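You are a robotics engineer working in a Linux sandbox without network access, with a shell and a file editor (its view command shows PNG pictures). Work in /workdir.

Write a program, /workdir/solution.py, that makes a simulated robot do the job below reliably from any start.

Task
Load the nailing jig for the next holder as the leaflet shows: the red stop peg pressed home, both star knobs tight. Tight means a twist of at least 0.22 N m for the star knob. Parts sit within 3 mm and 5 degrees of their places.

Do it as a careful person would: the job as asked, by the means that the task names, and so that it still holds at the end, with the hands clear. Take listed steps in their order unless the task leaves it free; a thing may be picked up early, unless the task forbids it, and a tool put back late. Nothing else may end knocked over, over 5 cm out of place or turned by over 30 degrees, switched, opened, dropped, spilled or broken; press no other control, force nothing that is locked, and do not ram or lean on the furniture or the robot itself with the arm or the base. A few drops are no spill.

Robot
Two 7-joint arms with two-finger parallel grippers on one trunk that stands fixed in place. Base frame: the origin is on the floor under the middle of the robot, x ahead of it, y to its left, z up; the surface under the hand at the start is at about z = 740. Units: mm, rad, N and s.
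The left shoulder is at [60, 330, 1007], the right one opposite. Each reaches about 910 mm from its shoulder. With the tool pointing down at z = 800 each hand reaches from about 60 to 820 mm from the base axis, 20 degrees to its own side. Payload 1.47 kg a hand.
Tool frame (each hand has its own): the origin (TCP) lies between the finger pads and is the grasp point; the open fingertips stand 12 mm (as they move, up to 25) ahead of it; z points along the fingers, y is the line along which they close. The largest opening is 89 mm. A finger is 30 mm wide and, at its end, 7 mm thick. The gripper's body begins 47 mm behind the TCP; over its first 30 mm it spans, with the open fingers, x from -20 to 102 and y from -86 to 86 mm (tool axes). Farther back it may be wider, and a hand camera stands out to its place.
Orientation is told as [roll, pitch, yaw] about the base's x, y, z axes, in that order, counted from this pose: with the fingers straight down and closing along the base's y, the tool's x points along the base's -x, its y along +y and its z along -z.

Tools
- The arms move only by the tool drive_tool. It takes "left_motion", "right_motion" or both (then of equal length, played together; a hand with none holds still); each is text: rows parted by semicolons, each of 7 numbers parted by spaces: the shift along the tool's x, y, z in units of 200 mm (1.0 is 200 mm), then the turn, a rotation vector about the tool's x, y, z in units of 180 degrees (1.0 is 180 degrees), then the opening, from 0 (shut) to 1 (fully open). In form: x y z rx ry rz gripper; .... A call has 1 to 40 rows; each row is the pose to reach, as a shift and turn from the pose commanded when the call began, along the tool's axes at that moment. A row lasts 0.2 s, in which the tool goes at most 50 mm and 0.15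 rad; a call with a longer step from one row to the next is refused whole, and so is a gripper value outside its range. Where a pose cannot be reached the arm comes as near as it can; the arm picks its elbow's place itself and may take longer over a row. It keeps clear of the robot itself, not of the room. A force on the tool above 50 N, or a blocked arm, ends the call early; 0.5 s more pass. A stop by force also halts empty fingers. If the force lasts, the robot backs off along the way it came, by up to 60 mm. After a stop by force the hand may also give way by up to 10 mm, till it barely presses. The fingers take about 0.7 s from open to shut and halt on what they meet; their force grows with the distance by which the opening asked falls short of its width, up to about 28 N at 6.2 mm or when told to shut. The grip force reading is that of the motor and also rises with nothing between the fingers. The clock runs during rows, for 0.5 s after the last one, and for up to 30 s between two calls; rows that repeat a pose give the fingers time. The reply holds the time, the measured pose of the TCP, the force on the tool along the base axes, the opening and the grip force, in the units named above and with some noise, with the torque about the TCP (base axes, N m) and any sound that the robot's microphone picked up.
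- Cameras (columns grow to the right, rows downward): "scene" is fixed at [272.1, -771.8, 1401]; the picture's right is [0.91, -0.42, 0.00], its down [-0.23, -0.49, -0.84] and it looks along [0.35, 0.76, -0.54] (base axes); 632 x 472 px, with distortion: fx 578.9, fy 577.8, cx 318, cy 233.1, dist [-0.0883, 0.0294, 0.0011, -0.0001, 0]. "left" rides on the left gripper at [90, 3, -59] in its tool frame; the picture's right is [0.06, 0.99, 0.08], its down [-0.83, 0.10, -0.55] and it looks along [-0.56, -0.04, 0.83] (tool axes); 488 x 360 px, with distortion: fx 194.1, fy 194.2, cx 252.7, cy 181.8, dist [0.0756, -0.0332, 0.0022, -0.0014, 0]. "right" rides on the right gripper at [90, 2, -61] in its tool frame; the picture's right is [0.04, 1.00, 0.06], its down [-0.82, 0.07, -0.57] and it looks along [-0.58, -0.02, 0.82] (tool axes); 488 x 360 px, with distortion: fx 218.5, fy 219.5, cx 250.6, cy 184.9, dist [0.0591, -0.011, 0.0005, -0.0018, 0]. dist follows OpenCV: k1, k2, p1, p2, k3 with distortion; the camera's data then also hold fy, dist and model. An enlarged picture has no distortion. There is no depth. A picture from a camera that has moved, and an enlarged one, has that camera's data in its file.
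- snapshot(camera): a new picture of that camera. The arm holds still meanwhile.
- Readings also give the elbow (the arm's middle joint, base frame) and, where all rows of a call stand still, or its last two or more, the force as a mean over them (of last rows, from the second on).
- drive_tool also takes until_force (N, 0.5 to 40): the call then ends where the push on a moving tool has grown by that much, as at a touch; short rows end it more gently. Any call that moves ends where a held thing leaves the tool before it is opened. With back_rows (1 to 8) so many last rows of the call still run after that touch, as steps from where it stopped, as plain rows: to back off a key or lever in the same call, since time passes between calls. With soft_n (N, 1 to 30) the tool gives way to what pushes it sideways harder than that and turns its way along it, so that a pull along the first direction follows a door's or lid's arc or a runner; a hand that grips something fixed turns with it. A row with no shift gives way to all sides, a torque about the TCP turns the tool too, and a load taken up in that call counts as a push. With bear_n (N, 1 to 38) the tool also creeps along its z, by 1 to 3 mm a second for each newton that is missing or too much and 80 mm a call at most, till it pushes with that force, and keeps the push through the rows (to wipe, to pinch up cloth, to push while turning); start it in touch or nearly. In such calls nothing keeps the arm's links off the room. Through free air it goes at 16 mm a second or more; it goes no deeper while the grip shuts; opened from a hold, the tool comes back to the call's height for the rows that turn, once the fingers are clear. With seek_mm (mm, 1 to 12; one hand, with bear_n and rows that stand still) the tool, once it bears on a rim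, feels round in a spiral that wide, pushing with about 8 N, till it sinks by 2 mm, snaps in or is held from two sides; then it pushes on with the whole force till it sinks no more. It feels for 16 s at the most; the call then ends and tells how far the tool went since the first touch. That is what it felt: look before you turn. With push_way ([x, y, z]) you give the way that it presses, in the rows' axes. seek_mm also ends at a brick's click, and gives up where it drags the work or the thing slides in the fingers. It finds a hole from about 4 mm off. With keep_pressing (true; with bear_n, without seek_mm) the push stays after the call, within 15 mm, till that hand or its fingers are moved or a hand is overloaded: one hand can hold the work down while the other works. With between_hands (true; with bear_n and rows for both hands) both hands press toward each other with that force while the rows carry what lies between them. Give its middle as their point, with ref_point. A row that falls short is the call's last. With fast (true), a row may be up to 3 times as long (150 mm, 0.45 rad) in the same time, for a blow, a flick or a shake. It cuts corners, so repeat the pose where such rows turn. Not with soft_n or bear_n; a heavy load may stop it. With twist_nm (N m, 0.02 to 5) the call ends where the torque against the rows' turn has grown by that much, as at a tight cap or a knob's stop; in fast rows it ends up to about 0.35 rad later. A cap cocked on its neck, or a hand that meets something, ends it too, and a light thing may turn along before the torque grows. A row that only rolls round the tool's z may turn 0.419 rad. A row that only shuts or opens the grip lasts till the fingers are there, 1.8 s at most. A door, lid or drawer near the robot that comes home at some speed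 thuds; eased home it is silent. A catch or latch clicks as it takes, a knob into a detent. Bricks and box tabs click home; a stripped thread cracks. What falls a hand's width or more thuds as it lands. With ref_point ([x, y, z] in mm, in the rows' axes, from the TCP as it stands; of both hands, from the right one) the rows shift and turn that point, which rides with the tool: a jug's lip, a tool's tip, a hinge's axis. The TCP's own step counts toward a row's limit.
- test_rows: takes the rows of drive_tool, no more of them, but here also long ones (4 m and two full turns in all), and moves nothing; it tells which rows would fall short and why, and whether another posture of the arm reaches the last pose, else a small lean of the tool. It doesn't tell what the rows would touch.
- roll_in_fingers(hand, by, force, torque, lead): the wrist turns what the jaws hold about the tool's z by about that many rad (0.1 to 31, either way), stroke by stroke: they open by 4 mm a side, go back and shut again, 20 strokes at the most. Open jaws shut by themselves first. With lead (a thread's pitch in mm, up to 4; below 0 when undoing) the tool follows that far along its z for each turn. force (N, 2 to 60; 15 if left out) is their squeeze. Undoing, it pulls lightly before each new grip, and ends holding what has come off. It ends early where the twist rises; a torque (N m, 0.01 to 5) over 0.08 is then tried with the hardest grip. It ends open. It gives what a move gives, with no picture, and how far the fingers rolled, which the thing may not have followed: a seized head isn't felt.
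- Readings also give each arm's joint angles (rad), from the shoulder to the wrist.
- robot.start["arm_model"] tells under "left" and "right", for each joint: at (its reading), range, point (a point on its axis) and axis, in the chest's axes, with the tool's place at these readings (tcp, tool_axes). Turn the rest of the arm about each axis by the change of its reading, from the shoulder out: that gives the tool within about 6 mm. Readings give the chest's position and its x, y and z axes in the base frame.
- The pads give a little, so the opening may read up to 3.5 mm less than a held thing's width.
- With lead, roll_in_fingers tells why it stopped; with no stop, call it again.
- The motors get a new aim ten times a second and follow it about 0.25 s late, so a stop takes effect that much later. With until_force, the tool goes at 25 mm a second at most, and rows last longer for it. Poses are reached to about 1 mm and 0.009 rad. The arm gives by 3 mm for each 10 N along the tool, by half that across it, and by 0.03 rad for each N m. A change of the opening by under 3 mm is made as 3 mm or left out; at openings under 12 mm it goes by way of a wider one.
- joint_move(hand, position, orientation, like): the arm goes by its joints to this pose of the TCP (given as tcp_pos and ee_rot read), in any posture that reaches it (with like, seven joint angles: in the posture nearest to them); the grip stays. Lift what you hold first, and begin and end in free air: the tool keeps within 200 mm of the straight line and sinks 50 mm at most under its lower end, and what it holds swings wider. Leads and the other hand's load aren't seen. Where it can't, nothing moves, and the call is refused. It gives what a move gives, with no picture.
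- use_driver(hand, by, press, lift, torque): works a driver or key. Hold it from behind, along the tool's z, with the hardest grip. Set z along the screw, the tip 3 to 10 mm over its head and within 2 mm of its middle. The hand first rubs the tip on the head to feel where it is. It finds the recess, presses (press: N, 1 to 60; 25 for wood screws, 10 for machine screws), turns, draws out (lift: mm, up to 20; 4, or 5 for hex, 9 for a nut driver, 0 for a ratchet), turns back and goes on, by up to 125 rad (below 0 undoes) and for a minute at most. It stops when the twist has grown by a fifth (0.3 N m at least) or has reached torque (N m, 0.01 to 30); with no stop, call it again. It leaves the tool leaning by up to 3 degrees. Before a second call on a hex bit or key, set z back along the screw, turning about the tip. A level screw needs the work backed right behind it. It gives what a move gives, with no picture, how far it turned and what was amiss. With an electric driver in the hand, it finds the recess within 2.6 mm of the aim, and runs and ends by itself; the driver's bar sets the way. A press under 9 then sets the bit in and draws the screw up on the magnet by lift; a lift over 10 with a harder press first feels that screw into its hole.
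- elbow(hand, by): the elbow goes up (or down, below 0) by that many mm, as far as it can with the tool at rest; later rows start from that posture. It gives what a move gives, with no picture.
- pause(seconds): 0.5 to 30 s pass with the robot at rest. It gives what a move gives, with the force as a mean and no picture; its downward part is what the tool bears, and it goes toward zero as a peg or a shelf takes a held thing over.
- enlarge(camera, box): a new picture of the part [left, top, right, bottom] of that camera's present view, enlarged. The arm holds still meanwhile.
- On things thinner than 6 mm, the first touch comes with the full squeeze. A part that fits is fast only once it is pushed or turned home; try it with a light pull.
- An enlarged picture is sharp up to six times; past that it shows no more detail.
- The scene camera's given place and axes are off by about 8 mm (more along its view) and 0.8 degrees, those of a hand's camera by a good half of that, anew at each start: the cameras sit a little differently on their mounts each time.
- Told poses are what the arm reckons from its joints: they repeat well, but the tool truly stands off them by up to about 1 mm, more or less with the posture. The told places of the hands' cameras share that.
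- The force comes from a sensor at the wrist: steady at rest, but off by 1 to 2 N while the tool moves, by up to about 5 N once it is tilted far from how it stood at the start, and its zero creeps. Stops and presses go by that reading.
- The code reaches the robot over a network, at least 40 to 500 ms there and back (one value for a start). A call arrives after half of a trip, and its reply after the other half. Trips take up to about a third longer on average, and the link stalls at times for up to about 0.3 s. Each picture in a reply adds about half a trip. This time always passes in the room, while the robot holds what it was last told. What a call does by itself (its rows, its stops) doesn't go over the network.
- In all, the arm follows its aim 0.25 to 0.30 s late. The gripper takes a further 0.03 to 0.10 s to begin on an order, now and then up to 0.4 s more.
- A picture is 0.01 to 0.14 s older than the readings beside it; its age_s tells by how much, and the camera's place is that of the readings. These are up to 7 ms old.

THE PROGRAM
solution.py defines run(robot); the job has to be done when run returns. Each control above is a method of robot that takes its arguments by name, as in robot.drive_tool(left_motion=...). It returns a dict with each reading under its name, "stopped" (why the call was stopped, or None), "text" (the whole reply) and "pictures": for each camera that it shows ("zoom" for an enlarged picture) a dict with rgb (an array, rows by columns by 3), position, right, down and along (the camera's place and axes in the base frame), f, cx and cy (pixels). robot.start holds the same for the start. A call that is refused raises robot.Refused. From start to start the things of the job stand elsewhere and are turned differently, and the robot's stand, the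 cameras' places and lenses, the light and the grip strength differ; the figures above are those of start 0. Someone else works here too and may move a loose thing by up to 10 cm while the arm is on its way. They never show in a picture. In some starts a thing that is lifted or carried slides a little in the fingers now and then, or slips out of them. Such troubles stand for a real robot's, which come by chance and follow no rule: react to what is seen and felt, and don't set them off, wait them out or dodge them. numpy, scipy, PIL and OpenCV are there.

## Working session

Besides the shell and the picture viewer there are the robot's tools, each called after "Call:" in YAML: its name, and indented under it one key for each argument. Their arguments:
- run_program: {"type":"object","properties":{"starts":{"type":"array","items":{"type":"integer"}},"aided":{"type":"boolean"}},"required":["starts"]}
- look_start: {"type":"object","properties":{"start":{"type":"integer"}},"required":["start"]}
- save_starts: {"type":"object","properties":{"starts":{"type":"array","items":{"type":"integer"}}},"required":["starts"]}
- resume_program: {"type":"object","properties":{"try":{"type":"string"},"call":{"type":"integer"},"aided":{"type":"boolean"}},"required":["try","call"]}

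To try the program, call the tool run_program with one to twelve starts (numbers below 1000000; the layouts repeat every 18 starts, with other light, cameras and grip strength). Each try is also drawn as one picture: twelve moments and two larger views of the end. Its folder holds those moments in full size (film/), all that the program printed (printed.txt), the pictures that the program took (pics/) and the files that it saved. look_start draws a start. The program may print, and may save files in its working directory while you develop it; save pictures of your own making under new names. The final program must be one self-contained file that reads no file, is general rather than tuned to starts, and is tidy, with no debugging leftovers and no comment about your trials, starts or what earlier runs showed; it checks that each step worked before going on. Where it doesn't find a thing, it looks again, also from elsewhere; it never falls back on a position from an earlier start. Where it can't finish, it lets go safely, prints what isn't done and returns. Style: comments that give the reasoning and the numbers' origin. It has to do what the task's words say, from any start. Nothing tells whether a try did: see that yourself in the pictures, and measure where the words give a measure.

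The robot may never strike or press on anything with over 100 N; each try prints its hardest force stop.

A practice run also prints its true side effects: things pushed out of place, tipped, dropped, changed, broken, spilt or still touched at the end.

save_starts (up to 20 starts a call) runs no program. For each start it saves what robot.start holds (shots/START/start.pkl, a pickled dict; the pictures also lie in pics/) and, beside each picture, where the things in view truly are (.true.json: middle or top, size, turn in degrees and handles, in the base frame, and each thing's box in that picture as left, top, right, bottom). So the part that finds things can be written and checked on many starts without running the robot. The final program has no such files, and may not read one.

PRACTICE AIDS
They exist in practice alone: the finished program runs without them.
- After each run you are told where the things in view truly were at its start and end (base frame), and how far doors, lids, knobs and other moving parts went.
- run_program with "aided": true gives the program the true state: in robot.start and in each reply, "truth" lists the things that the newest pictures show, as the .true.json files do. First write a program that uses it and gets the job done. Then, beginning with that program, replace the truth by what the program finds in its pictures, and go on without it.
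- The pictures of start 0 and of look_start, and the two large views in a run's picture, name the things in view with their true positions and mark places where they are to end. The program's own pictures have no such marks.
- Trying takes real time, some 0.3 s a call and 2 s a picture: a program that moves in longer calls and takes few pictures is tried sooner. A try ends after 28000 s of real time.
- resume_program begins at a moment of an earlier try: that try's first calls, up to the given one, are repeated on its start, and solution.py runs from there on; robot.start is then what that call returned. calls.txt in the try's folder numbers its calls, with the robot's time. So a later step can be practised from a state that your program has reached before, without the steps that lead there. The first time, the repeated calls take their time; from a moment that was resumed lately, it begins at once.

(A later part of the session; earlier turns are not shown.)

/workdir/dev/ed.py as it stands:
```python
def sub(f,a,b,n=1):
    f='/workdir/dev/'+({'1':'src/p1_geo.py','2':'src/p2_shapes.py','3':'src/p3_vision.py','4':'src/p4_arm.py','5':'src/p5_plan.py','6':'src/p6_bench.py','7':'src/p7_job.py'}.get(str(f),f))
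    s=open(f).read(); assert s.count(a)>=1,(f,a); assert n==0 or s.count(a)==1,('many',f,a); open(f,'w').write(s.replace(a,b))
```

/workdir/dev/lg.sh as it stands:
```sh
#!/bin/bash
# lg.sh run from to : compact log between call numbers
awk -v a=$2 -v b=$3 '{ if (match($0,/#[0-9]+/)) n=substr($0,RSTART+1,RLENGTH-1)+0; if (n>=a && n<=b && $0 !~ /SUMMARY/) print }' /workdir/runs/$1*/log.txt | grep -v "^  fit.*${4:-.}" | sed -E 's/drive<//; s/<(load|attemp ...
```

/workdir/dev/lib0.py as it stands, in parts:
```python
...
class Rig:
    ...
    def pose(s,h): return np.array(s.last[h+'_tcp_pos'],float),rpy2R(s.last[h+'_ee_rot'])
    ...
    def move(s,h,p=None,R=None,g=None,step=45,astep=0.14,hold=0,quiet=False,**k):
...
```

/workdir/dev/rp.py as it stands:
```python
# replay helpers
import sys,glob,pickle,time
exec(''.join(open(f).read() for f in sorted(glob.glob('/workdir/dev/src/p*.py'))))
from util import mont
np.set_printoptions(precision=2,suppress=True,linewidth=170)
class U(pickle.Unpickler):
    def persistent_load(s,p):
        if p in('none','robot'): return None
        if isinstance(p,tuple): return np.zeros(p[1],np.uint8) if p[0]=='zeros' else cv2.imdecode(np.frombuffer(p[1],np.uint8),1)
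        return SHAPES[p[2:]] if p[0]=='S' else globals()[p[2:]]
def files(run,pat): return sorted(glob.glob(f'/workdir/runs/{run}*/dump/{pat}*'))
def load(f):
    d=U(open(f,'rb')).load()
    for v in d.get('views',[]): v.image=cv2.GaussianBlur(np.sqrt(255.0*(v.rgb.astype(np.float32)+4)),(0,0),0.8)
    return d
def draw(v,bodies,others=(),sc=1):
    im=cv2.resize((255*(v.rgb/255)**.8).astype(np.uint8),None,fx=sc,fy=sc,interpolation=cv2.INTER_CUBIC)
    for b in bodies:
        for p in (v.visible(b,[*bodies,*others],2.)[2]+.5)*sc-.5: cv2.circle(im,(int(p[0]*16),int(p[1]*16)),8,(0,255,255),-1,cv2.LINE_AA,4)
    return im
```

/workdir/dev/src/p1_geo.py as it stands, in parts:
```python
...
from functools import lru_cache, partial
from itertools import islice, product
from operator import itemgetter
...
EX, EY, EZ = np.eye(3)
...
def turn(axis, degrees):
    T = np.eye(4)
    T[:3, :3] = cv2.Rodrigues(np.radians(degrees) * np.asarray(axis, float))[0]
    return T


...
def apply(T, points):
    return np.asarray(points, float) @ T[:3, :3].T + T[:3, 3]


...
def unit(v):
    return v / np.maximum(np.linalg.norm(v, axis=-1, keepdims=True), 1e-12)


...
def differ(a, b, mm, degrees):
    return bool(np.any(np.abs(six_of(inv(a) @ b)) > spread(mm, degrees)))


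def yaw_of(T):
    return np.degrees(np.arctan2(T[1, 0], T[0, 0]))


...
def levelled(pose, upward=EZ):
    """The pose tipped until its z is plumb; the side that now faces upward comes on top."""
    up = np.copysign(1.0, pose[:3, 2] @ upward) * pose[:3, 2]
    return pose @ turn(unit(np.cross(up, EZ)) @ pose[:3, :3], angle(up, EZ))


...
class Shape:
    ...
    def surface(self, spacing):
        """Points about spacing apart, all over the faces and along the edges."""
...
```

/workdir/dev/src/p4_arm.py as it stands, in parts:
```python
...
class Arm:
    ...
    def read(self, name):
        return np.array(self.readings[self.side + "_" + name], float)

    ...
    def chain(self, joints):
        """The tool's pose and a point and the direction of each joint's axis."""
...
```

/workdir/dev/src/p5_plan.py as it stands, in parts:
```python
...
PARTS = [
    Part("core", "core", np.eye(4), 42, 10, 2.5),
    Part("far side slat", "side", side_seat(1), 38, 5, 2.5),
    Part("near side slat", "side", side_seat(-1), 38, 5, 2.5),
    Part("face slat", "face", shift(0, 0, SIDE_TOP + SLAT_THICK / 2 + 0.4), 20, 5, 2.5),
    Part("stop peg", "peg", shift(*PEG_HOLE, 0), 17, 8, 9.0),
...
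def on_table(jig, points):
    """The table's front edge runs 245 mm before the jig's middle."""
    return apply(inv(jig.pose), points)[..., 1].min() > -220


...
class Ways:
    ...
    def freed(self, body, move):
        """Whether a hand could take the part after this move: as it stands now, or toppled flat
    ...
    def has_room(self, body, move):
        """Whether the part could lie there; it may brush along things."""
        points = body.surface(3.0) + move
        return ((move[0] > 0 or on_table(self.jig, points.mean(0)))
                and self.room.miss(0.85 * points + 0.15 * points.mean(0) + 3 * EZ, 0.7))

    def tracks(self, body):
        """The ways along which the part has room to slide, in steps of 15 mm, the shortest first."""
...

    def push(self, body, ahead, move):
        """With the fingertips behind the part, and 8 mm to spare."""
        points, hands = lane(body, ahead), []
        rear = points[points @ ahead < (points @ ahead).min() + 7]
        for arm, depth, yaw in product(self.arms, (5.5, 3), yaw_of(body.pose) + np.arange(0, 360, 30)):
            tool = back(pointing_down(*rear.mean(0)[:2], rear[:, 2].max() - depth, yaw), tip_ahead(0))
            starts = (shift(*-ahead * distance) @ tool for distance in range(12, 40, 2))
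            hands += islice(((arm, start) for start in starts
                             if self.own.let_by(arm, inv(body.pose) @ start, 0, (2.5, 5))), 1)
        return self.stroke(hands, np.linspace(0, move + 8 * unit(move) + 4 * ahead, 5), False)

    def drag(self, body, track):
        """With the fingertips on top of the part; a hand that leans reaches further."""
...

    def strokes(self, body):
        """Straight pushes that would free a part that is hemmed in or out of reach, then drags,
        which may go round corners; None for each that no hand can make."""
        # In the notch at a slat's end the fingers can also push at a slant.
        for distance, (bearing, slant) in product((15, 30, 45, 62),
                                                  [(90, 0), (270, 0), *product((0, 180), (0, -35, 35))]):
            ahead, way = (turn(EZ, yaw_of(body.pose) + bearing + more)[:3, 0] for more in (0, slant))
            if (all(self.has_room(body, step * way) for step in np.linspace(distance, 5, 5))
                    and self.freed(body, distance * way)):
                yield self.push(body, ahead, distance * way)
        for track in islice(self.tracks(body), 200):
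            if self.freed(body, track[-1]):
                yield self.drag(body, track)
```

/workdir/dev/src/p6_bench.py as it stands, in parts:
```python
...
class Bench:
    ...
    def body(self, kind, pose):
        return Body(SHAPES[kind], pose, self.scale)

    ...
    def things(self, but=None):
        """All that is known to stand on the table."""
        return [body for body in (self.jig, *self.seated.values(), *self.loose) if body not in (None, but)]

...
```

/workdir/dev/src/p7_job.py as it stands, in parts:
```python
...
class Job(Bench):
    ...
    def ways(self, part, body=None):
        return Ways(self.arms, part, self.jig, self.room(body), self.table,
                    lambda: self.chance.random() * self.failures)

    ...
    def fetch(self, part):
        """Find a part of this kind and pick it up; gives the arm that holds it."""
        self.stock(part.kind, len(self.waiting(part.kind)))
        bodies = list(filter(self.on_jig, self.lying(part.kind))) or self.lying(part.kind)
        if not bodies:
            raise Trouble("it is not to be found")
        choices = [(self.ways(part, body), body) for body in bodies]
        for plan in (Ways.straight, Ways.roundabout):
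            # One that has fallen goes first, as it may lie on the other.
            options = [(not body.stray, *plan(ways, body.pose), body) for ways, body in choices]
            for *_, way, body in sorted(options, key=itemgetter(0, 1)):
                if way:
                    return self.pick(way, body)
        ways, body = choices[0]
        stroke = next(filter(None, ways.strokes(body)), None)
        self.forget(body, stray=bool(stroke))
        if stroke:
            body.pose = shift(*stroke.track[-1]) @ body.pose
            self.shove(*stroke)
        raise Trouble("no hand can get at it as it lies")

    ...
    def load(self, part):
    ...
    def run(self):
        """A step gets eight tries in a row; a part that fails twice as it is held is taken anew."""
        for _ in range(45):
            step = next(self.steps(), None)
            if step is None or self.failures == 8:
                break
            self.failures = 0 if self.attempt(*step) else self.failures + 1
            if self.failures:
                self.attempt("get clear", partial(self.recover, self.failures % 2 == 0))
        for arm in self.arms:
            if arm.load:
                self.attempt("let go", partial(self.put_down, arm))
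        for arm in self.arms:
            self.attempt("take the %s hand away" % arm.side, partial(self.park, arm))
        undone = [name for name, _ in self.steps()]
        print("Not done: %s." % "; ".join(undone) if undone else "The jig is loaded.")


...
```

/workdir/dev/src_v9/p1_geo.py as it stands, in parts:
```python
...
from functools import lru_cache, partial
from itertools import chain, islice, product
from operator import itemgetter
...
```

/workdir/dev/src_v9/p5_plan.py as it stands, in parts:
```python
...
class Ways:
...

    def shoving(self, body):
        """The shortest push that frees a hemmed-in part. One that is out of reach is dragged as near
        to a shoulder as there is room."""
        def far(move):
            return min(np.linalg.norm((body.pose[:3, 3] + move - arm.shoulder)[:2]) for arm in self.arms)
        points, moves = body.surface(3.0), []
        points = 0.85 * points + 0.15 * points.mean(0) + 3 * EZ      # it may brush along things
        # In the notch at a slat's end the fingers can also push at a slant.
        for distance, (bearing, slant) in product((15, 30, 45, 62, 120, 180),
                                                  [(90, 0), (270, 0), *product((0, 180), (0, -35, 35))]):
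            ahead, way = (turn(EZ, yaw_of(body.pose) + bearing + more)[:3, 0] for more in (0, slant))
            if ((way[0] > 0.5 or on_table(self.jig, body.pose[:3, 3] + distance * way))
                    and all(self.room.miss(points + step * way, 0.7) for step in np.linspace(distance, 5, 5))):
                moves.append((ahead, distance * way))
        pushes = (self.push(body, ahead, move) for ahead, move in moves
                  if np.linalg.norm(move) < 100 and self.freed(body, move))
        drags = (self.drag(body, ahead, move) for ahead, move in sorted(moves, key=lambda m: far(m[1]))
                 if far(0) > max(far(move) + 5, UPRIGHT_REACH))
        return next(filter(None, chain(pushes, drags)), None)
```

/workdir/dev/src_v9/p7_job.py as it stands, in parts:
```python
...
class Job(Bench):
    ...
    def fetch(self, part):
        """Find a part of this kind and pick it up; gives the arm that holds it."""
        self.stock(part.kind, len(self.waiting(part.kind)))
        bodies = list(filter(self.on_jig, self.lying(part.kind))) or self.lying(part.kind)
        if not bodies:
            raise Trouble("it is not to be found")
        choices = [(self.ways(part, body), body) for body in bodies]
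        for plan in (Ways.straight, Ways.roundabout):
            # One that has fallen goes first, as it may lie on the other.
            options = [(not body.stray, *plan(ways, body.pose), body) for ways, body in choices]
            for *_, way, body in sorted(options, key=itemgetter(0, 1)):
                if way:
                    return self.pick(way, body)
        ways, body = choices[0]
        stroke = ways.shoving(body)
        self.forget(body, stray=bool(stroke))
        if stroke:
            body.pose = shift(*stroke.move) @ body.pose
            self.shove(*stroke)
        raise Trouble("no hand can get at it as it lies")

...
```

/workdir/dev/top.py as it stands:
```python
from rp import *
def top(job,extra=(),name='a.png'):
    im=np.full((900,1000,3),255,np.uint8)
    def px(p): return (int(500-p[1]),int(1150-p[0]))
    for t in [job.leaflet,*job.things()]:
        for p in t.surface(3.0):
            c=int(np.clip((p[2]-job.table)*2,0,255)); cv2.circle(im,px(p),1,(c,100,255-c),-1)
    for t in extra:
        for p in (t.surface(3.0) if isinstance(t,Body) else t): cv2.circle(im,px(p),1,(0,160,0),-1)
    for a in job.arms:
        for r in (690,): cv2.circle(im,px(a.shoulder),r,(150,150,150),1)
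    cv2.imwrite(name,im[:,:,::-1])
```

```bash
cd /workdir/dev && W=170 ./lg.sh 043_start84 176 334 | grep -v "go<scour\|recover\|go<travel"
```

```text
== step 3 seat the near side slat call #177 cpu 58
 #178 t296 l swing<travel<visit<scour [635.5 222.8 944.9] yaw 20.0 tilt 0.2 F [0.3 -0.1 -0.5] op 0.0 
 see #188 scour side 0.80 at [685.7 250.3 751.7] yaw -76.3 moved [685.71 250.28 751.67] [121.99 -94.8 -28.46] 
 see #190 is_there side 0.69 at [686.2 250.7 750.3] yaw -76.4 moved [0.29 0.53 1.4] [-3.18 47.56 -173.42] 
 #191 t311 l swing<travel<park<visit [449.8 250.2 1069.9] yaw -45.0 tilt 27.9 F [0.4 0. -0.5] op 0.0 
 #192 t317 r swing<travel<visit<review [631.4 -40.9 935.5] yaw -9.8 tilt 0.3 F [0.4 -0.1 0.4] op 44.6 
 see #196 examine side 0.78 at [687.2 -44.2 795.7] yaw -98.9 moved [-0.04 -0.09 -0.09] [0.01 0.06 -0.08] 
 GAUGE #196 examine side r 0.78 jig [-0.41 0.39 -0.63] [-0.15 0.07 0.17] body [687.2 -44.2 795.6]
 EXAMINE #196 far side slat (array([1.24, 0.35, -0.08]), '0.7')
 see #200 examine core 0.67 at [650.9 -39.9 752.8] yaw -94.1 moved [-0.03 -0.03 0.07] [-0. 0.02 -0.01] 
 GAUGE #200 examine core r 0.67 jig [-0.41 0.4 -0.46] [-0.11 0.06 0.16] body [650.9 -39.9 752.8]
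 EXAMINE #200 core (array([-0.49, -0.47, 0.24]), '0.1')
 WAY straight None cpu 0.1
 WAY roundabout None cpu 0.5
 #201 t332 r swing<travel<park<visit [450.3 -249.8 1069.6] yaw 45.0 tilt 27.8 F [0.2 -0.6 0.2] op 44.6 
 #202 t334 l swing<travel<visit<shove [646.7 244. 894.3] yaw -46.3 tilt 0.1 F [0. -0.3 -0.6] op 0.0 
 #203 t335 l open_to<shove<fetch [646.5 243.9 894.8] yaw -46.3 tilt 0.1 F [-0.2 -0.4 -0.7] op 0.0 
 #204 t339 l go<shove<fetch [646.2 243.7 812.9] yaw -46.2 tilt 0.1 F [-0.1 -0.5 -0.8] op 0.0 uf4 
 #205 t343 l feel<shove<fetch [646.6 243.2 787.9] yaw -46.2 tilt 0.1 F [-0.3 -0.5 -0.5] op 0.0 uf2 
 #206 t344 l go<shove<fetch [646.5 243.1 788.1] yaw -46.2 tilt 0.1 F [-0.1 -0.6 -0.5] op 0.0 
 #207 t346 l feel<shove<fetch [661.4 247.5 788.8] yaw -46.2 tilt 0.1 F [-0.4 -0.2 1.1] op 0.0 uf4 r8 TOUCH
 #208 t348 l go<shove<fetch [660.7 247.1 848.1] yaw -46.2 tilt 0.1 F [-0.3 -0.5 -0.7] op 0.0 
Could not seat the near side slat: no hand can get at it as it lies.
== step 3 seat the near side slat call #210 cpu 69
 #211 t359 l swing<travel<visit<scour [712.2 223.4 945.5] yaw 21.6 tilt 0.1 F [0. -0.4 -0.5] op 0.0 
 see #221 scour side 0.61 at [692.7 251.4 749.7] yaw -79.0 moved [692.74 251.39 749.71] [-19.32 17.34 -77.53] 
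 see #223 is_there side 0.68 at [690.7 251.1 744.1] yaw -78.9 moved [0.13 2.1 -5.61] [1.81 -0.58 179.86] 
 WAY straight None cpu 0.1
 WAY roundabout None cpu 0.7
 #224 t377 l swing<travel<visit<shove [682.9 290.6 894.2] yaw -44.9 tilt 0.2 F [0.1 -0.1 -0.8] op 0.0 
 #225 t378 l open_to<shove<fetch [683.1 290.6 894.2] yaw -45.0 tilt 0.2 F [-0.2 -0.1 -0.9] op 0.0 
 #226 t383 l go<shove<fetch [683.3 290.4 796.2] yaw -45.0 tilt 0.2 F [-0.2 0. -0.1] op 0.0 uf4 
 #227 t386 l feel<shove<fetch [683.4 290.3 783.8] yaw -45.0 tilt 0.2 F [-0.2 -0.2 -0.6] op 0.0 uf2 r12 TOUCH
 #228 t387 l go<shove<fetch [697.4 293.7 777.4] yaw -44.9 tilt 0.2 F [0.4 0. 0.1] op 0.0 {'bear_n': 5, 'push_way': [0.001999998666666933, 0.001999994666670933, 0.99999600
 #229 t388 l go<shove<fetch [712.5 296.6 771.1] yaw -44.9 tilt 0.2 F [-0.1 -0.1 0.5] op 0.0 {'bear_n': 5, 'push_way': [0.0019999986666669337, 0.0019999946666709335, 0.999
 #230 t390 l go<shove<fetch [712.7 296. 830.] yaw -44.9 tilt 0.2 F [0.1 -0.4 -0.7] op 0.0 
Could not seat the near side slat: no hand can get at it as it lies.
== step 3 seat the near side slat call #232 cpu 75
 #234 t402 l swing<travel<visit<scour [705.9 222.8 945.6] yaw 21.3 tilt 0.2 F [-0.1 -0.5 -0.8] op 0.0 
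 see #244 scour side 0.68 at [688.2 251.3 751.4] yaw -80.1 moved [688.18 251.27 751.45] [122.55 -103.01 -21.65] 
 see #246 is_there side 0.69 at [683.8 250.2 752.5] yaw -79.2 moved [-0.28 -4.52 -1.07] [-0.29 0.02 179.09] 
 WAY straight None cpu 0.1
 WAY roundabout None cpu 1.2
Could not seat the near side slat: no hand can get at it as it lies.
== step 3 seat the near side slat call #248 cpu 81
 #249 t421 l swing<travel<visit<scour [669.2 223.1 945.2] yaw 20.8 tilt 0.0 F [-0.5 -0.2 -0.6] op 0.0 
 see #259 scour side 0.75 at [688.6 251. 751.4] yaw -79.8 moved [688.6 251. 751.39] [122.04 -101.79 -23.61] 
 see #261 is_there side 0.73 at [689. 251.1 751.1] yaw -79.9 moved [0.06 0.38 0.32] [-0.1 39.92 -175.29] 
 WAY straight None cpu 0.1
 WAY roundabout None cpu 1.9
 #262 t441 l swing<travel<visit<shove [648.4 246.6 894.5] yaw -50.0 tilt 0.1 F [0.1 -0.5 -0.6] op 0.0 
 #263 t442 l open_to<shove<fetch [648.2 246.8 894.4] yaw -50.1 tilt 0.1 F [0. -0.4 -0.9] op 0.0 
 #264 t446 l go<shove<fetch [648.3 247.3 810.1] yaw -50.0 tilt 0.2 F [0.2 -0.7 -0.5] op 0.0 uf4 
 #265 t450 l feel<shove<fetch [648.3 246.8 785.6] yaw -50.0 tilt 0.1 F [0. -0.1 -0.4] op 0.0 uf2 
 #266 t451 l go<shove<fetch [648.3 246.9 785.8] yaw -50.0 tilt 0.1 F [0. -0.2 -0.5] op 0.0 
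 #267 t455 l feel<shove<fetch [689.4 253.9 785.7] yaw -50.0 tilt 0.1 F [-0.1 -0.4 -0.4] op 0.0 uf4 
 #268 t457 l go<shove<fetch [690.1 253.7 846.3] yaw -50.1 tilt 0.2 F [-0.2 -0.5 -0.8] op 0.0 
Could not seat the near side slat: no hand can get at it as it lies.
== step 3 seat the near side slat call #270 cpu 88
 #271 t468 l swing<travel<visit<scour [715.4 222.7 945.2] yaw 21.4 tilt 0.1 F [-0.1 -0.3 -0.5] op 0.0 
 see #281 scour side 0.68 at [702.1 256.4 738.9] yaw -77.4 moved [702.1 256.4 738.91] [1.51 -0.88 -77.39] 
 see #283 is_there side 0.78 at [701.4 256.8 741.6] yaw -77.7 moved [0.56 0.64 2.67] [1.16 -0.61 179.65] 
 see #283 scour side 0.34 at [570.1 343.5 775.6] yaw -169.7 moved [-112.1 -110.05 34.74] [92.81 -90.1 -60.13] 
 see #285 is_there side 0.28 at [570. 343.9 776.2] yaw -170.3 moved [-0.02 -0.41 -0.6] [-11.29 89.75 -155.06] 
 #286 t481 l swing<travel<visit<scour [715.8 219.8 944.6] yaw 21.0 tilt 0.1 F [0. 0. -0.4] op 0.0 
 see #296 scour side 0.67 at [702.3 256.7 738.3] yaw -77.5 moved [702.34 256.72 738.34] [-139.06 111.51 -2.21] 
 see #298 is_there side 0.76 at [702.3 256.8 739.6] yaw -78.0 moved [0.09 -0.01 -1.28] [2.4 -1.45 -179.47] 
 WAY straight None cpu 0.1
 WAY roundabout None cpu 1.0
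 #299 t497 l swing<travel<visit<shove [686.7 329.3 894.9] yaw 12.0 tilt 0.3 F [-0.1 0. 0.] op 0.0 
 #300 t498 l open_to<shove<fetch [686.6 328.6 894.7] yaw 12.0 tilt 0.3 F [0.1 -0.3 -0.2] op 0.0 
 #301 t503 l go<shove<fetch [686.7 329. 787.1] yaw 12.1 tilt 0.3 F [0.1 -0.6 -0.3] op 0.0 uf4 
 #302 t507 l feel<shove<fetch [686.4 329.2 761.2] yaw 12.1 tilt 0.4 F [0.2 -0.3 -0.3] op 0.0 uf2 
 #303 t508 l go<shove<fetch [686.6 329.2 761.6] yaw 12.1 tilt 0.4 F [0. -0.2 -0.3] op 0.0 
 #304 t511 l feel<shove<fetch [704.4 308.9 761.8] yaw 12.0 tilt 0.4 F [0. -0.3 -0.3] op 0.0 uf4 
 #305 t513 l go<shove<fetch [704.3 309.3 821.7] yaw 12.1 tilt 0.2 F [0. -0.2 -0.3] op 0.0 
Could not seat the near side slat: no hand can get at it as it lies.
== step 3 seat the near side slat call #307 cpu 103
 #309 t520 l swing<travel<visit<scour [705.1 222.2 945.] yaw 21.0 tilt 0.2 F [0.1 0. -0.5] op 0.0 
 see #319 scour side 0.56 at [711.7 238.8 738.5] yaw -81.9 moved [711.71 238.78 738.51] [-134.97 117.18 -2.25] 
 see #321 is_there side 0.81 at [711.6 237.7 740.3] yaw -82.0 moved [-1.08 -0.3 -1.82] [0.74 -0.2 -179.88] 
 WAY straight None cpu 0.1
 WAY roundabout None cpu 2.3
 #323 t544 l swing<travel<visit<shove [698.5 294.1 894.4] yaw -51.9 tilt 0.2 F [0. -0.1 -0.5] op 0.0 
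 #325 t546 l open_to<shove<fetch [700.3 319.5 894.7] yaw -51.9 tilt 0.2 F [-0.1 -0.1 -0.2] op 0.0 
 #326 t551 l go<shove<fetch [700.4 319.2 786.7] yaw -51.9 tilt 0.2 F [0.1 -0.3 -0.3] op 0.0 uf4 
 #327 t556 l feel<shove<fetch [700.2 319.5 762.2] yaw -51.9 tilt 0.2 F [-0.2 -0.1 -0.4] op 0.0 uf2 
 #328 t556 l go<shove<fetch [700.2 319.5 762.5] yaw -51.9 tilt 0.2 F [-0.2 -0.3 -0.4] op 0.0 
 #329 t559 l feel<shove<fetch [716.7 298.5 762.2] yaw -51.9 tilt 0.3 F [0. -0.2 -0.6] op 0.0 uf4 
 #330 t561 l go<shove<fetch [716.6 298.2 822.9] yaw -52.0 tilt 0.2 F [0. -0.2 -0.6] op 0.0 
Could not seat the near side slat: no hand can get at it as it lies.
 #334 t569 l swing<travel<park [449.2 250.1 1070.1] yaw -45.0 tilt 28.0 F [0.1 -0.1 -0.4] op 0.0 
Not done: seat the near side slat; seat the face slat; seat the stop peg; press the stop peg home; seat the nail guide; seat the left knob; tighten the left knob; seat th
```

```bash
cd /workdir/dev && F='go<scour\|recover\|go<travel\|examine\|EXAMINE\|swing\|open_to\|see.*scour\|WAY straight'; W=150 ./lg.sh 043_start85 222 335 | grep -v "$F"; echo; W=150 ./lg.sh 043_start93 137 240 | grep -v "$F"
```

```text
== step 3 seat the near side slat call #222 cpu 134
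 see #235 is_there side 0.73 at [732.1 256.6 747.4] yaw 114.3 moved [0.13 0.43 -0.09] [-0.59 -0.55 -179.96] 
 WAY roundabout None cpu 0.3
 #249 t438 l go<shove<fetch [763.9 185.7 796.9] yaw 24.4 tilt 0.1 F [0.4 0. -0.1] op 0.0 uf4 
 #250 t442 l feel<shove<fetch [763.4 186.8 770.9] yaw 24.4 tilt 0.2 F [0.3 -0.1 -0.4] op 0.0 uf2 
 #251 t443 l go<shove<fetch [763.6 186.7 771.3] yaw 24.4 tilt 0.2 F [0.2 0. -0.5] op 0.0 
 #252 t448 l feel<shove<fetch [772.2 242.3 770.8] yaw 24.4 tilt 0.1 F [0.1 0. -0.6] op 0.0 uf4 
 #253 t450 l go<shove<fetch [771.9 242.2 831.2] yaw 24.4 tilt 0.1 F [0.3 0.1 -0.9] op 0.0 
Could not seat the near side slat: no hand can get at it as it lies.
== step 3 seat the near side slat call #255 cpu 154
 see #269 is_there side 0.80 at [724.3 301.7 746.9] yaw 123.9 moved [-0.13 0.68 -0.92] [-0.26 0.24 -179.88] 
 WAY roundabout None cpu 0.3
 #272 t485 l go<shove<fetch [773. 229. 794.9] yaw -56.2 tilt 0.0 F [0.3 0. -0.4] op 0.0 uf4 
 #273 t489 l feel<shove<fetch [773. 228.8 769.8] yaw -56.2 tilt 0.1 F [0.3 0. -0.5] op 0.0 uf2 
 #274 t490 l go<shove<fetch [773.5 228.8 770.6] yaw -56.2 tilt 0.0 F [0.2 0.1 -0.5] op 0.0 
 #275 t494 l feel<shove<fetch [771.1 270.5 770.3] yaw -56.2 tilt 0.0 F [0.4 0. -0.8] op 0.0 uf4 
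 #276 t496 l go<shove<fetch [771.3 270.6 830.4] yaw -56.2 tilt 0.0 F [0.2 0.1 -0.5] op 0.0 
Could not seat the near side slat: no hand can get at it as it lies.
== step 3 seat the near side slat call #278 cpu 163
 see #294 is_there side 0.72 at [710.5 327.8 748.1] yaw 129.0 moved [-0.03 -0.15 0.54] [-0.55 -0.34 -179.82] 
 WAY roundabout None cpu 0.4
 #299 t539 l go<shove<fetch [738.2 293.9 800.8] yaw -45.1 tilt 0.2 F [0.1 0.2 -0.2] op 0.0 uf4 
 #300 t543 l feel<shove<fetch [738.4 293.7 776.5] yaw -45.1 tilt 0.3 F [0.2 0.1 0.2] op 0.0 uf2 r18 TOUCH
 #301 t544 l go<shove<fetch [748.5 282.9 776.3] yaw -45.1 tilt 0.4 F [-2.6 1.7 6.9] op 0.0 {'bear_n': 5, 'push_way': [-0.003999989333341867, -0.002999
 #302 t546 l go<shove<fetch [747.7 282. 831.5] yaw -45.1 tilt 0.2 F [0.2 -0.1 -0.4] op 0.0 
Could not seat the near side slat: no hand can get at it as it lies.
== step 3 seat the near side slat call #304 cpu 171
 see #320 is_there side 0.75 at [720. 317. 747.5] yaw 128.7 moved [-0.36 -0.24 0.71] [-0.27 -0.05 -180.] 
 WAY roundabout ('left', 'cost 3.8', 'w 64.6 op 74.6', 'tips', array([-45. , 0. , 2.3]), 'tilt 0 yaw 129') cpu 3.8
 see #324 sight side 0.70 at [720.2 317. 748.4] yaw 128.6 moved [-0.1 0.29 -0.73] [-0.59 -0.32 0.11] 
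 #325 t585 l go<take<pick [748. 281.2 800.7] yaw 128.6 tilt 0.6 F [0.1 0. -0.1] op 75.2 uf5 
 see #327 sight side 0.76 at [720.6 317.1 748.2] yaw 128.7 moved [-0.13 0.37 0.27] [0.67 -0.03 -0.05] 
 #328 t586 l go<take<pick [748.8 282.6 796.6] yaw 128.6 tilt 0.3 F [0.2 0.1 -0.2] op 75.2 uf5 
 #329 t589 l feel<take<pick [749.2 282.4 765.8] yaw 128.6 tilt 0.3 F [0.2 -0.2 -0.3] op 75.2 uf5 
 #331 t593 l go<pick<_dpick [749.2 282.4 806.3] yaw 128.6 tilt 0.3 F [0.2 0. -0.8] op 65.6 uf35 
 WAY placing None cpu 0.0
 WAY passing ('right', 'cost 1.0', 'w 7.7 op 31.7', 'tips', array([22.4, 5.1, 0.]), 'tilt 46 yaw 179') cpu 3.0
 #333 RAISED joint_move [496.53333781699195, 20.468019948670438, 922.5927642062727] [748.5 281.9 900.4] it found no way there; nothing moved

== step 3 seat the near side slat call #137 cpu 37
 see #150 is_there side 0.76 at [723.7 299.4 739.2] yaw 85.3 moved [-0.23 -0.54 0.55] [-0.21 0.04 -179.95] 
 WAY roundabout None cpu 0.3
 #164 t340 l go<shove<fetch [717.1 217.1 786.6] yaw -64.9 tilt 0.1 F [-0.2 0. 0.1] op 0.0 uf4 
 #165 t344 l feel<shove<fetch [716.6 217. 761.] yaw -64.9 tilt 0.0 F [0. 0.2 0.1] op 0.0 uf2 
 #166 t345 l go<shove<fetch [716.7 216.9 761.4] yaw -64.9 tilt 0.1 F [0. 0.1 0.] op 0.0 
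 #167 t350 l feel<shove<fetch [742. 250.2 761.1] yaw -64.9 tilt 0.0 F [-0.1 0. -0.1] op 0.0 uf4 
 #168 t352 l go<shove<fetch [741.6 250.6 821.9] yaw -64.9 tilt 0.1 F [0. 0.1 -0.2] op 0.0 
Could not seat the near side slat: no hand can get at it as it lies.
== step 3 seat the near side slat call #170 cpu 51
 see #184 is_there side 0.56 at [728.6 329.1 739.5] yaw 90.7 moved [0.19 -0.03 0.07] [-0.38 0.74 179.85] 
 WAY roundabout None cpu 0.3
 #187 t399 l go<shove<fetch [729.5 246.5 787.1] yaw -59.6 tilt 0.2 F [-0.4 0.1 0.2] op 0.0 uf4 
 #188 t403 l feel<shove<fetch [730. 246.7 762.] yaw -59.1 tilt 0.2 F [-0.3 0.3 0.2] op 0.0 uf2 
 #189 t404 l go<shove<fetch [730. 246.6 762.] yaw -59.1 tilt 0.2 F [-0.3 0.3 0.2] op 0.0 
 #190 t409 l feel<shove<fetch [751.2 282.1 761.7] yaw -59.0 tilt 0.2 F [-0.3 0.1 0.2] op 0.0 uf4 
 #191 t411 l go<shove<fetch [750.6 282. 821.9] yaw -59.1 tilt 0.2 F [-0.5 0.3 -0.1] op 0.0 
Could not seat the near side slat: no hand can get at it as it lies.
== step 3 seat the near side slat call #193 cpu 60
 see #207 is_there side 0.72 at [730.4 359.7 738.6] yaw 96.0 moved [-0.15 0.75 -0.75] [-0.02 -0.04 -179.83] 
 WAY roundabout None cpu 0.2
 #210 t460 l go<shove<fetch [739.4 277.7 786.2] yaw -53.9 tilt 0.2 F [-0.3 0.1 0.3] op 0.0 uf4 
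 #211 t464 l feel<shove<fetch [739.2 278.2 760.9] yaw -53.9 tilt 0.2 F [-0.4 0.1 0.1] op 0.0 uf2 
 #212 t465 l go<shove<fetch [739.2 278.2 761.] yaw -53.9 tilt 0.2 F [-0.4 0.1 0.1] op 0.0 
 #213 t469 l feel<shove<fetch [757.6 315.1 761.6] yaw -53.8 tilt 0.1 F [-0.2 -0.1 0.] op 0.0 uf4 
 #214 t472 l go<shove<fetch [757. 314.8 821.7] yaw -53.9 tilt 0.1 F [-0.4 0. -0.1] op 0.0 
Could not seat the near side slat: no hand can get at it as it lies.
== step 3 seat the near side slat call #216 cpu 70
 see #230 is_there side 0.78 at [729.9 390.7 738.6] yaw 101.2 moved [-0.38 -0.27 0.29] [0.42 -0.53 179.96] 
 WAY roundabout ('left', 'cost 9.3', 'w 49.5 op 73.5', 'tips', array([45. , 0. , 0.6]), 'tilt 10 yaw 101') cpu 4.6
 see #234 sight side 0.81 at [730.3 390.1 738.8] yaw 101.1 moved [-0.36 0.47 0.33] [0.45 1.19 0.13] 
 #235 t517 l go<take<pick [723.6 423.1 794.6] yaw 101.2 tilt 11.7 F [-0.5 0.2 0.1] op 73.6 uf5 
 see #237 sight side 0.86 at [730.5 389.8 739.1] yaw 101.2 moved [-0.34 0.15 -0.3] [0.22 -1.04 -0.08] 
 #238 t520 l go<take<pick [723.9 424.9 790.2] yaw 101.1 tilt 10.6 F [-0.5 0.1 0.] op 73.6 uf5 
 #239 t524 l feel<take<pick [722.4 429.7 760.9] yaw 101.1 tilt 10.6 F [-0.4 0.1 0.1] op 73.6 uf5 
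```

```bash
cd /workdir/dev && cat > t.py <<'E'
from top import *
job=U(open(sorted(glob.glob('/workdir/runs/043_start89/ck3_*'))[3],'rb')).load()[2]
b=job.missed['side']
w=job.ways(PARTS[2],b)
T=list(islice(w.tracks(b),200))
top(job,[b,[b.pose[:3,3]+t[-1] for t in T],[apply(job.left.wall,[0,s,0]) for s in range(-300,300,3)]])
E
python t.py
```

```text
(no output)
```

View /workdir/dev/a.png

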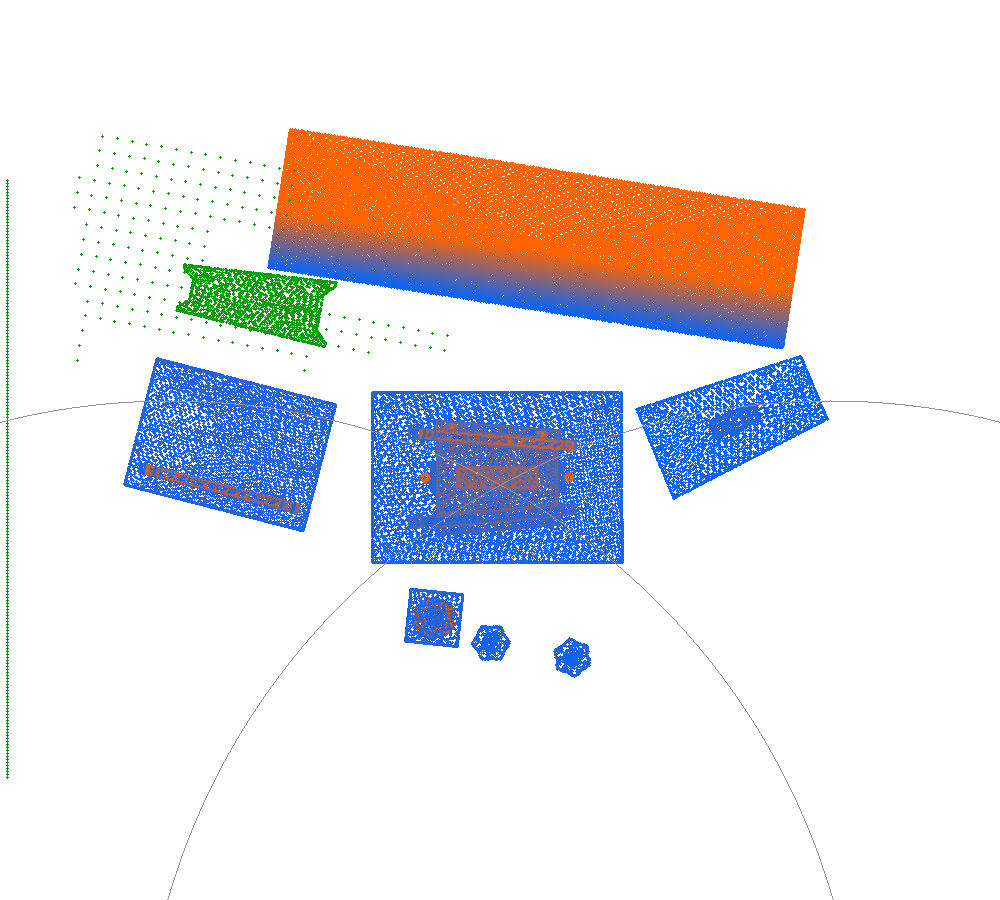

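```bash
cd /workdir/dev && cat > e.py <<'E'
from ed import sub
s=open('src/p5_plan.py').read()
i=s.index('    def strokes(self, body):')
s=s[:i]+'''    def shoving(self, body):
        """The shortest stroke that frees a part which is hemmed in or out of reach. One that lies
        flat is best dragged, as it then keeps its turn and can go round corners; others are pushed."""
        sides = [turn(EZ, yaw_of(body.pose) + bearing)[:3, 0] for bearing in (90, 270, 0, 180)]
        pushes = (self.push(body, ahead, distance) for distance in (15, 30, 45, 62) for ahead in sides
                  if all(self.has_room(body, step * ahead) for step in np.linspace(distance, 5, 5))
                  and self.freed(body, distance * ahead))
        drags = (self.drag(body, track) for track in islice(self.tracks(body), 120) if self.freed(body, track[-1]))
        strokes = chain(pushes, drags) if differ(body.pose, levelled(body.pose), 1, 6) else chain(drags, pushes)
        return next(filter(None, strokes), None)
'''
open('src/p5_plan.py','w').write(s)
sub(1,'import islice','import chain, islice')
sub(5,'''    def push(self, body, ahead, move):
        """With the fingertips behind the part, and 8 mm to spare."""''','''    def push(self, body, ahead, distance):
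        """With the fingertips some 4 mm behind the part, and 8 mm to spare."""''')
sub(5,'np.linspace(0, move + 8 * unit(move) + 4 * ahead, 5)','np.linspace(0, (distance + 12) * ahead, 5)')
sub(5,'''        """Whether the part could lie there; it may brush along things."""
        points = body.surface(3.0) + move
        return ((move[0] > 0 or on_table(self.jig, points.mean(0)))
''','''        """Whether the part could lie there, not much further off; it may brush along things."""
        points = body.surface(3.0) + move
        return (move[0] < 90 and (move[0] > 0 or on_table(self.jig, points.mean(0)))
''')
sub(7,'next(filter(None, ways.strokes(body)), None)','ways.shoving(body)')
sub(7,'A step gets eight tries','A step gets twelve tries')
sub(7,'self.failures == 8','self.failures == 12')
sub(7,'range(45)','range(55)')
E
python e.py; W=150 ./lg.sh 043_start83 250 600 | grep  "see\|Could\|WAY" | head -80
```

```text
Could not seat the face slat: it has slipped out of the fingers.
 see #263 scour face 0.79 at [521.5 180.2 794.3] yaw 63.6 moved [521.52 180.21 794.33] [86.97 39.84 60.32] 
 see #265 is_there face 0.79 at [519.9 176.9 790.3] yaw 63.9 moved [3.61 -0.92 -4.03] [-31.96 -122.38 -126.59] 
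 see #278 is_there face 0.43 at [517.9 195.3 800.2] yaw 62.5 moved [-8.74 6.41 -2.89] [-78.62 -2.08 -1.74] 
 see #289 scour face 0.53 at [511.5 161.8 792.7] yaw 63.7 moved [511.52 161.76 792.74] [-70.88 -57.74 38.83] 
 see #291 is_there face 0.74 at [523.7 178.7 790.8] yaw 63.8 moved [-20.79 -1.77 -1.96] [31.73 -122.87 127.57] 
 see #294 sight rack 0.60 at [561.8 266.3 735.4] yaw -117.9 moved [6.41 -0.2 -1.24] [0.23 -0.31 -0.13] 
 see #295 sight rack 0.56 at [554.4 252.2 735.7] yaw -117.8 moved [-2.36 -0.18 -1.06] [0.11 -0.31 -0.14] 
 see #296 sight rack 0.76 at [558.8 260.6 735.6] yaw -117.8 moved [-1.33 -0.21 -0.96] [0.12 0.22 -0.18] 
 see #298 find_racked side 0.39 at [520.5 277.8 768.7] yaw -117.8 moved [2.88 -0.03 -0.29] [-3.67 0.03 0.02] 
 see #298 find_racked side 0.31 at [559.5 263.5 769.1] yaw -117.8 moved [-2.8 -0.01 0.69] [2.63 0.04 -0.] 
 see #302 sight rack 0.17 at [463.2 -381.5 737.1] yaw -91.7 moved [-0.51 0.53 -0.03] [-0.16 -0.04 0.05] 
 see #303 sight rack 0.17 at [406.8 -379.7 737.2] yaw -91.7 moved [0.09 0.63 -0.05] [-0.07 0.21 0.02] 
 see #304 sight rack 0.18 at [487.8 -407.5 737.2] yaw 178.4 moved [-0.61 -0.62 0.01] [0.07 -0.11 0.05] 
 see #327 scour face 0.48 at [529. 255.8 772.] yaw 67.1 moved [528.96 255.76 772.01] [-17.49 -10.99 66.53] 
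 see #329 is_there face 0.30 at [529. 255.9 772.7] yaw 67.1 moved [-0.16 -0.06 0.68] [-0.41 -30.65 177.28] 
 see #351 scour face 0.47 at [509.6 152.9 791.8] yaw -116.6 moved [509.59 152.92 791.84] [-37.76 96. -68.78] 
 see #353 is_there face 0.37 at [521.3 176.9 802.] yaw 62.7 moved [24.91 -9.58 -10.19] [-79. 32.32 0.94] 
 see #375 scour face 0.46 at [510.5 162.8 792.1] yaw 63.5 moved [510.5 162.78 792.08] [-71.54 -57.7 38.65] 
 see #377 is_there face 0.66 at [522.3 182.4 791.7] yaw 63.4 moved [-22.51 -3.83 -0.34] [-30.46 123.33 -127.24] 
 see #377 scour face 0.51 at [362.6 18.2 765.2] yaw -86.2 moved [-214.68 -18.31 66.74] [21.27 102.2 -110.57] 
 see #379 is_there face 0.60 at [362.7 18.6 765.2] yaw -86.1 moved [0.39 -0.16 -0.07] [3.81 -13.63 -179.4] 
 see #468 scour face 0.31 at [618.5 -549.4 772.4] yaw 1.9 moved [618.48 -549.39 772.44] [-0.11 1.37 1.93] 
 see #470 is_there face 0.22 at [619. -548.4 772.8] yaw 2.4 moved [-0.57 -1.02 0.35] [1.17 -1.05 -179.5] 
 see #481 scour face 0.34 at [443.6 -543.1 775.1] yaw 3.1 moved [443.61 -543.11 775.06] [178.73 4.79 0.08] 
 see #483 is_there face 0.24 at [437.6 -537.6 781.4] yaw 2.6 moved [5.66 5.8 -6.33] [-0.91 0.03 -179.55] 
 see #494 scour face 0.38 at [709.2 -550.3 775.] yaw 173.6 moved [709.23 -550.33 774.98] [10.05 179.63 -2.9] 
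 see #496 is_there face 0.22 at [709.3 -550.4 775.1] yaw 173.6 moved [0.08 0.09 -0.09] [-0.27 -3.02 -179.96] 
 see #508 scour face 0.49 at [524.5 188.4 799.7] yaw 63.5 moved [524.45 188.45 799.66] [86.32 39.44 60.32] 
 see #510 is_there face 0.76 at [520. 176.8 790.] yaw 63.9 moved [12.38 -1.83 -9.62] [-31.51 -122.37 -126.46] 
 see #521 scour face 0.45 at [520.4 192.2 799.2] yaw -115.8 moved [520.43 192.22 799.23] [-53.79 94.7 -79.39] 
 see #523 is_there face 0.47 at [519.9 192.5 798.5] yaw -115.9 moved [0.02 -0.62 0.7] [-12.13 -118.81 -134.34] 
 see #534 scour face 0.54 at [511.7 161.8 792.7] yaw 63.7 moved [511.65 161.84 792.69] [88. 40.52 60.34] 
 see #536 is_there face 0.75 at [523.7 178.5 790.5] yaw 63.9 moved [-20.47 1.64 2.18] [31.87 122.84 -127.53] 
 see #536 scour face 0.37 at [595.2 298.8 754.7] yaw 149.3 moved [126.45 -78.93 16.51] [-57.02 73.03 52.52] 
 see #538 is_there face 0.72 at [598.5 299.6 749.9] yaw 148.7 moved [2.4 2.36 -4.8] [1.78 0.28 179.38] 
 WAY straight None cpu 0.8
 WAY roundabout None cpu 0.7
Could not seat the face slat: no hand can get at it as it lies.
 see #562 scour face 0.35 at [536.7 217.6 816.1] yaw 63.7 moved [536.68 217.57 816.06] [85.81 39.08 60.72] 
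 see #564 is_there face 0.69 at [535. 210.1 806.6] yaw 63.5 moved [7.66 -0.03 -9.47] [-31.88 -121.51 -128.58] 
 see #578 sight rack 0.69 at [555. 252.2 736.9] yaw -117.8 moved [-1.85 1.19 -0.44] [0.65 -0.12 -0.26] 
 see #579 sight rack 0.70 at [563.7 268.6 736.8] yaw -117.8 moved [0.49 1.26 -0.48] [0.65 -0.17 -0.27] 
 see #580 sight rack 0.85 at [559.7 260.4 736.2] yaw -117.9 moved [-0.88 1.26 -0.51] [0.68 0.11 -0.12] 
 see #586 sight rack 0.12 at [560.8 -396.6 737.1] yaw -91.7 moved [-0.63 -1.28 -0.04] [0.07 -0.01 0.06] 
 see #587 sight rack 0.13 at [527.5 -395.5 737.1] yaw -91.7 moved [-0.59 -1.15 -0.05] [0.01 0.01 0.06] 
 see #588 sight rack 0.21 at [369.8 -120.9 738.4] yaw -91.7 moved [0.69 0.17 1.21] [-0.41 -0.01 -0.04] 
 see #600 scour face 0.56 at [517.9 170.9 793.3] yaw 63.8 moved [517.87 170.9 793.29] [-71.26 -58.15 38.6] 
```

```bash
cd /workdir/dev && cat st.py; python st.py 043_start83 263_ 265_ 291_ 538_ 564_ ; W=150 ./lg.sh 043_start83 537 700 | grep  "see\|Could\|WAY\|shove" | grep -v "sight rack" | head -60
```

```text
# st.py run pattern... : stack overlays into a.png
import sys,glob,numpy as np
from PIL import Image
run=glob.glob('/workdir/runs/'+sys.argv[1]+'*')[0]
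fs=[f for p in sys.argv[2:] for f in sorted(glob.glob(run+'/ov/'+p+'*'))]
ims=[Image.open(f) for f in fs]; W=1952; x=y=0; pos=[]
for i in ims:
    if x+i.width>W and x: x=0;y+=360
    pos.append((x,y)); x+=i.width
o=Image.new('RGB',(max(p[0]+i.width for p,i in zip(pos,ims)),y+360))
from PIL import ImageDraw
for p,i,f in zip(pos,ims,fs): o.paste(i,p); ImageDraw.Draw(o).text((p[0]+3,p[1]+3),f.split('/')[-1],fill=(255,255,0))
o.save('/workdir/dev/a.png'); print([f.split('/')[-1] for f in fs])
['263_scour_face_60.jpg', '265_is_there_face_61.jpg', '291_is_there_face_64.jpg', '538_is_there_face_94.jpg', '564_is_there_face_96.jpg']
 see #538 is_there face 0.72 at [598.5 299.6 749.9] yaw 148.7 moved [2.4 2.36 -4.8] [1.78 0.28 179.38] 
 WAY straight None cpu 0.8
 WAY roundabout None cpu 0.7
Could not seat the face slat: no hand can get at it as it lies.
 see #562 scour face 0.35 at [536.7 217.6 816.1] yaw 63.7 moved [536.68 217.57 816.06] [85.81 39.08 60.72] 
 see #564 is_there face 0.69 at [535. 210.1 806.6] yaw 63.5 moved [7.66 -0.03 -9.47] [-31.88 -121.51 -128.58] 
 see #600 scour face 0.56 at [517.9 170.9 793.3] yaw 63.8 moved [517.87 170.9 793.29] [-71.26 -58.15 38.6] 
 see #602 is_there face 0.74 at [523.3 178.6 790.8] yaw 63.9 moved [-9.38 -0.93 -2.51] [32.04 -122.87 127.54] 
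 see #646 scour face 0.60 at [505.2 153. 792.5] yaw -116.2 moved [505.19 152.95 792.5] [-53.53 87.59 -88.04] 
 see #648 is_there face 0.41 at [506.4 157.5 786.9] yaw 66.4 moved [4.6 0.83 -5.62] [88.55 -0.36 3.06] 
 see #659 scour face 0.46 at [508.8 159.7 792.3] yaw 63.6 moved [508.83 159.72 792.29] [87.6 40.15 60.28] 
 see #661 is_there face 0.64 at [519.2 181.1 797.2] yaw 63.5 moved [-22.99 6.13 -4.94] [-31.15 -123.77 126.77] 
 see #667 examine side 0.74 at [626.1 -14.4 796.6] yaw -87.2 moved [0.31 -0.06 -0.13] [0.47 -0. -0.14] 
 see #671 examine side 0.80 at [696.1 -16.7 796.5] yaw -96.3 moved [-0.01 -0.08 -0.] [-0.04 0.03 -0.02] 
 see #675 examine core 0.57 at [660.3 -15. 754.2] yaw -92.0 moved [-0.18 -0.19 -0.03] [-0.42 0.03 -0.39] 
 WAY straight None cpu 0.1
 WAY roundabout ('left', 'cost 2.6', 'w 7.0 op 31.0', 'tips', array([-46.5, 20.7, 0.]), 'tilt 1 yaw -117') cpu 16.5
 see #683 sight face 0.67 at [519.3 181.2 798.7] yaw 63.5 moved [1.28 -0.26 0.61] [-0.18 -0.01 0.11] 
 see #686 sight face 0.70 at [519.7 181.4 798.7] yaw 63.6 moved [0.34 -0.12 0.22] [0.01 0.08 0.01] 
 WAY placing None cpu 0.0
 WAY passing ('right', 'cost 1.6', 'w 77.1 op 88.8', 'tips', array([18., 0., -2.]), 'tilt 44 yaw 7') cpu 3.4
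 see #697 sight face 0.69 at [539.8 0.9 929.4] yaw -0.8 moved [-0.6 -0.04 -1.18] [-0.8 -0.54 -0.4] 
 see #700 sight face 0.79 at [539.8 0.8 929.8] yaw -1.1 moved [0.18 0.19 0.45] [-0.89 -0.31 -0.11] 
```

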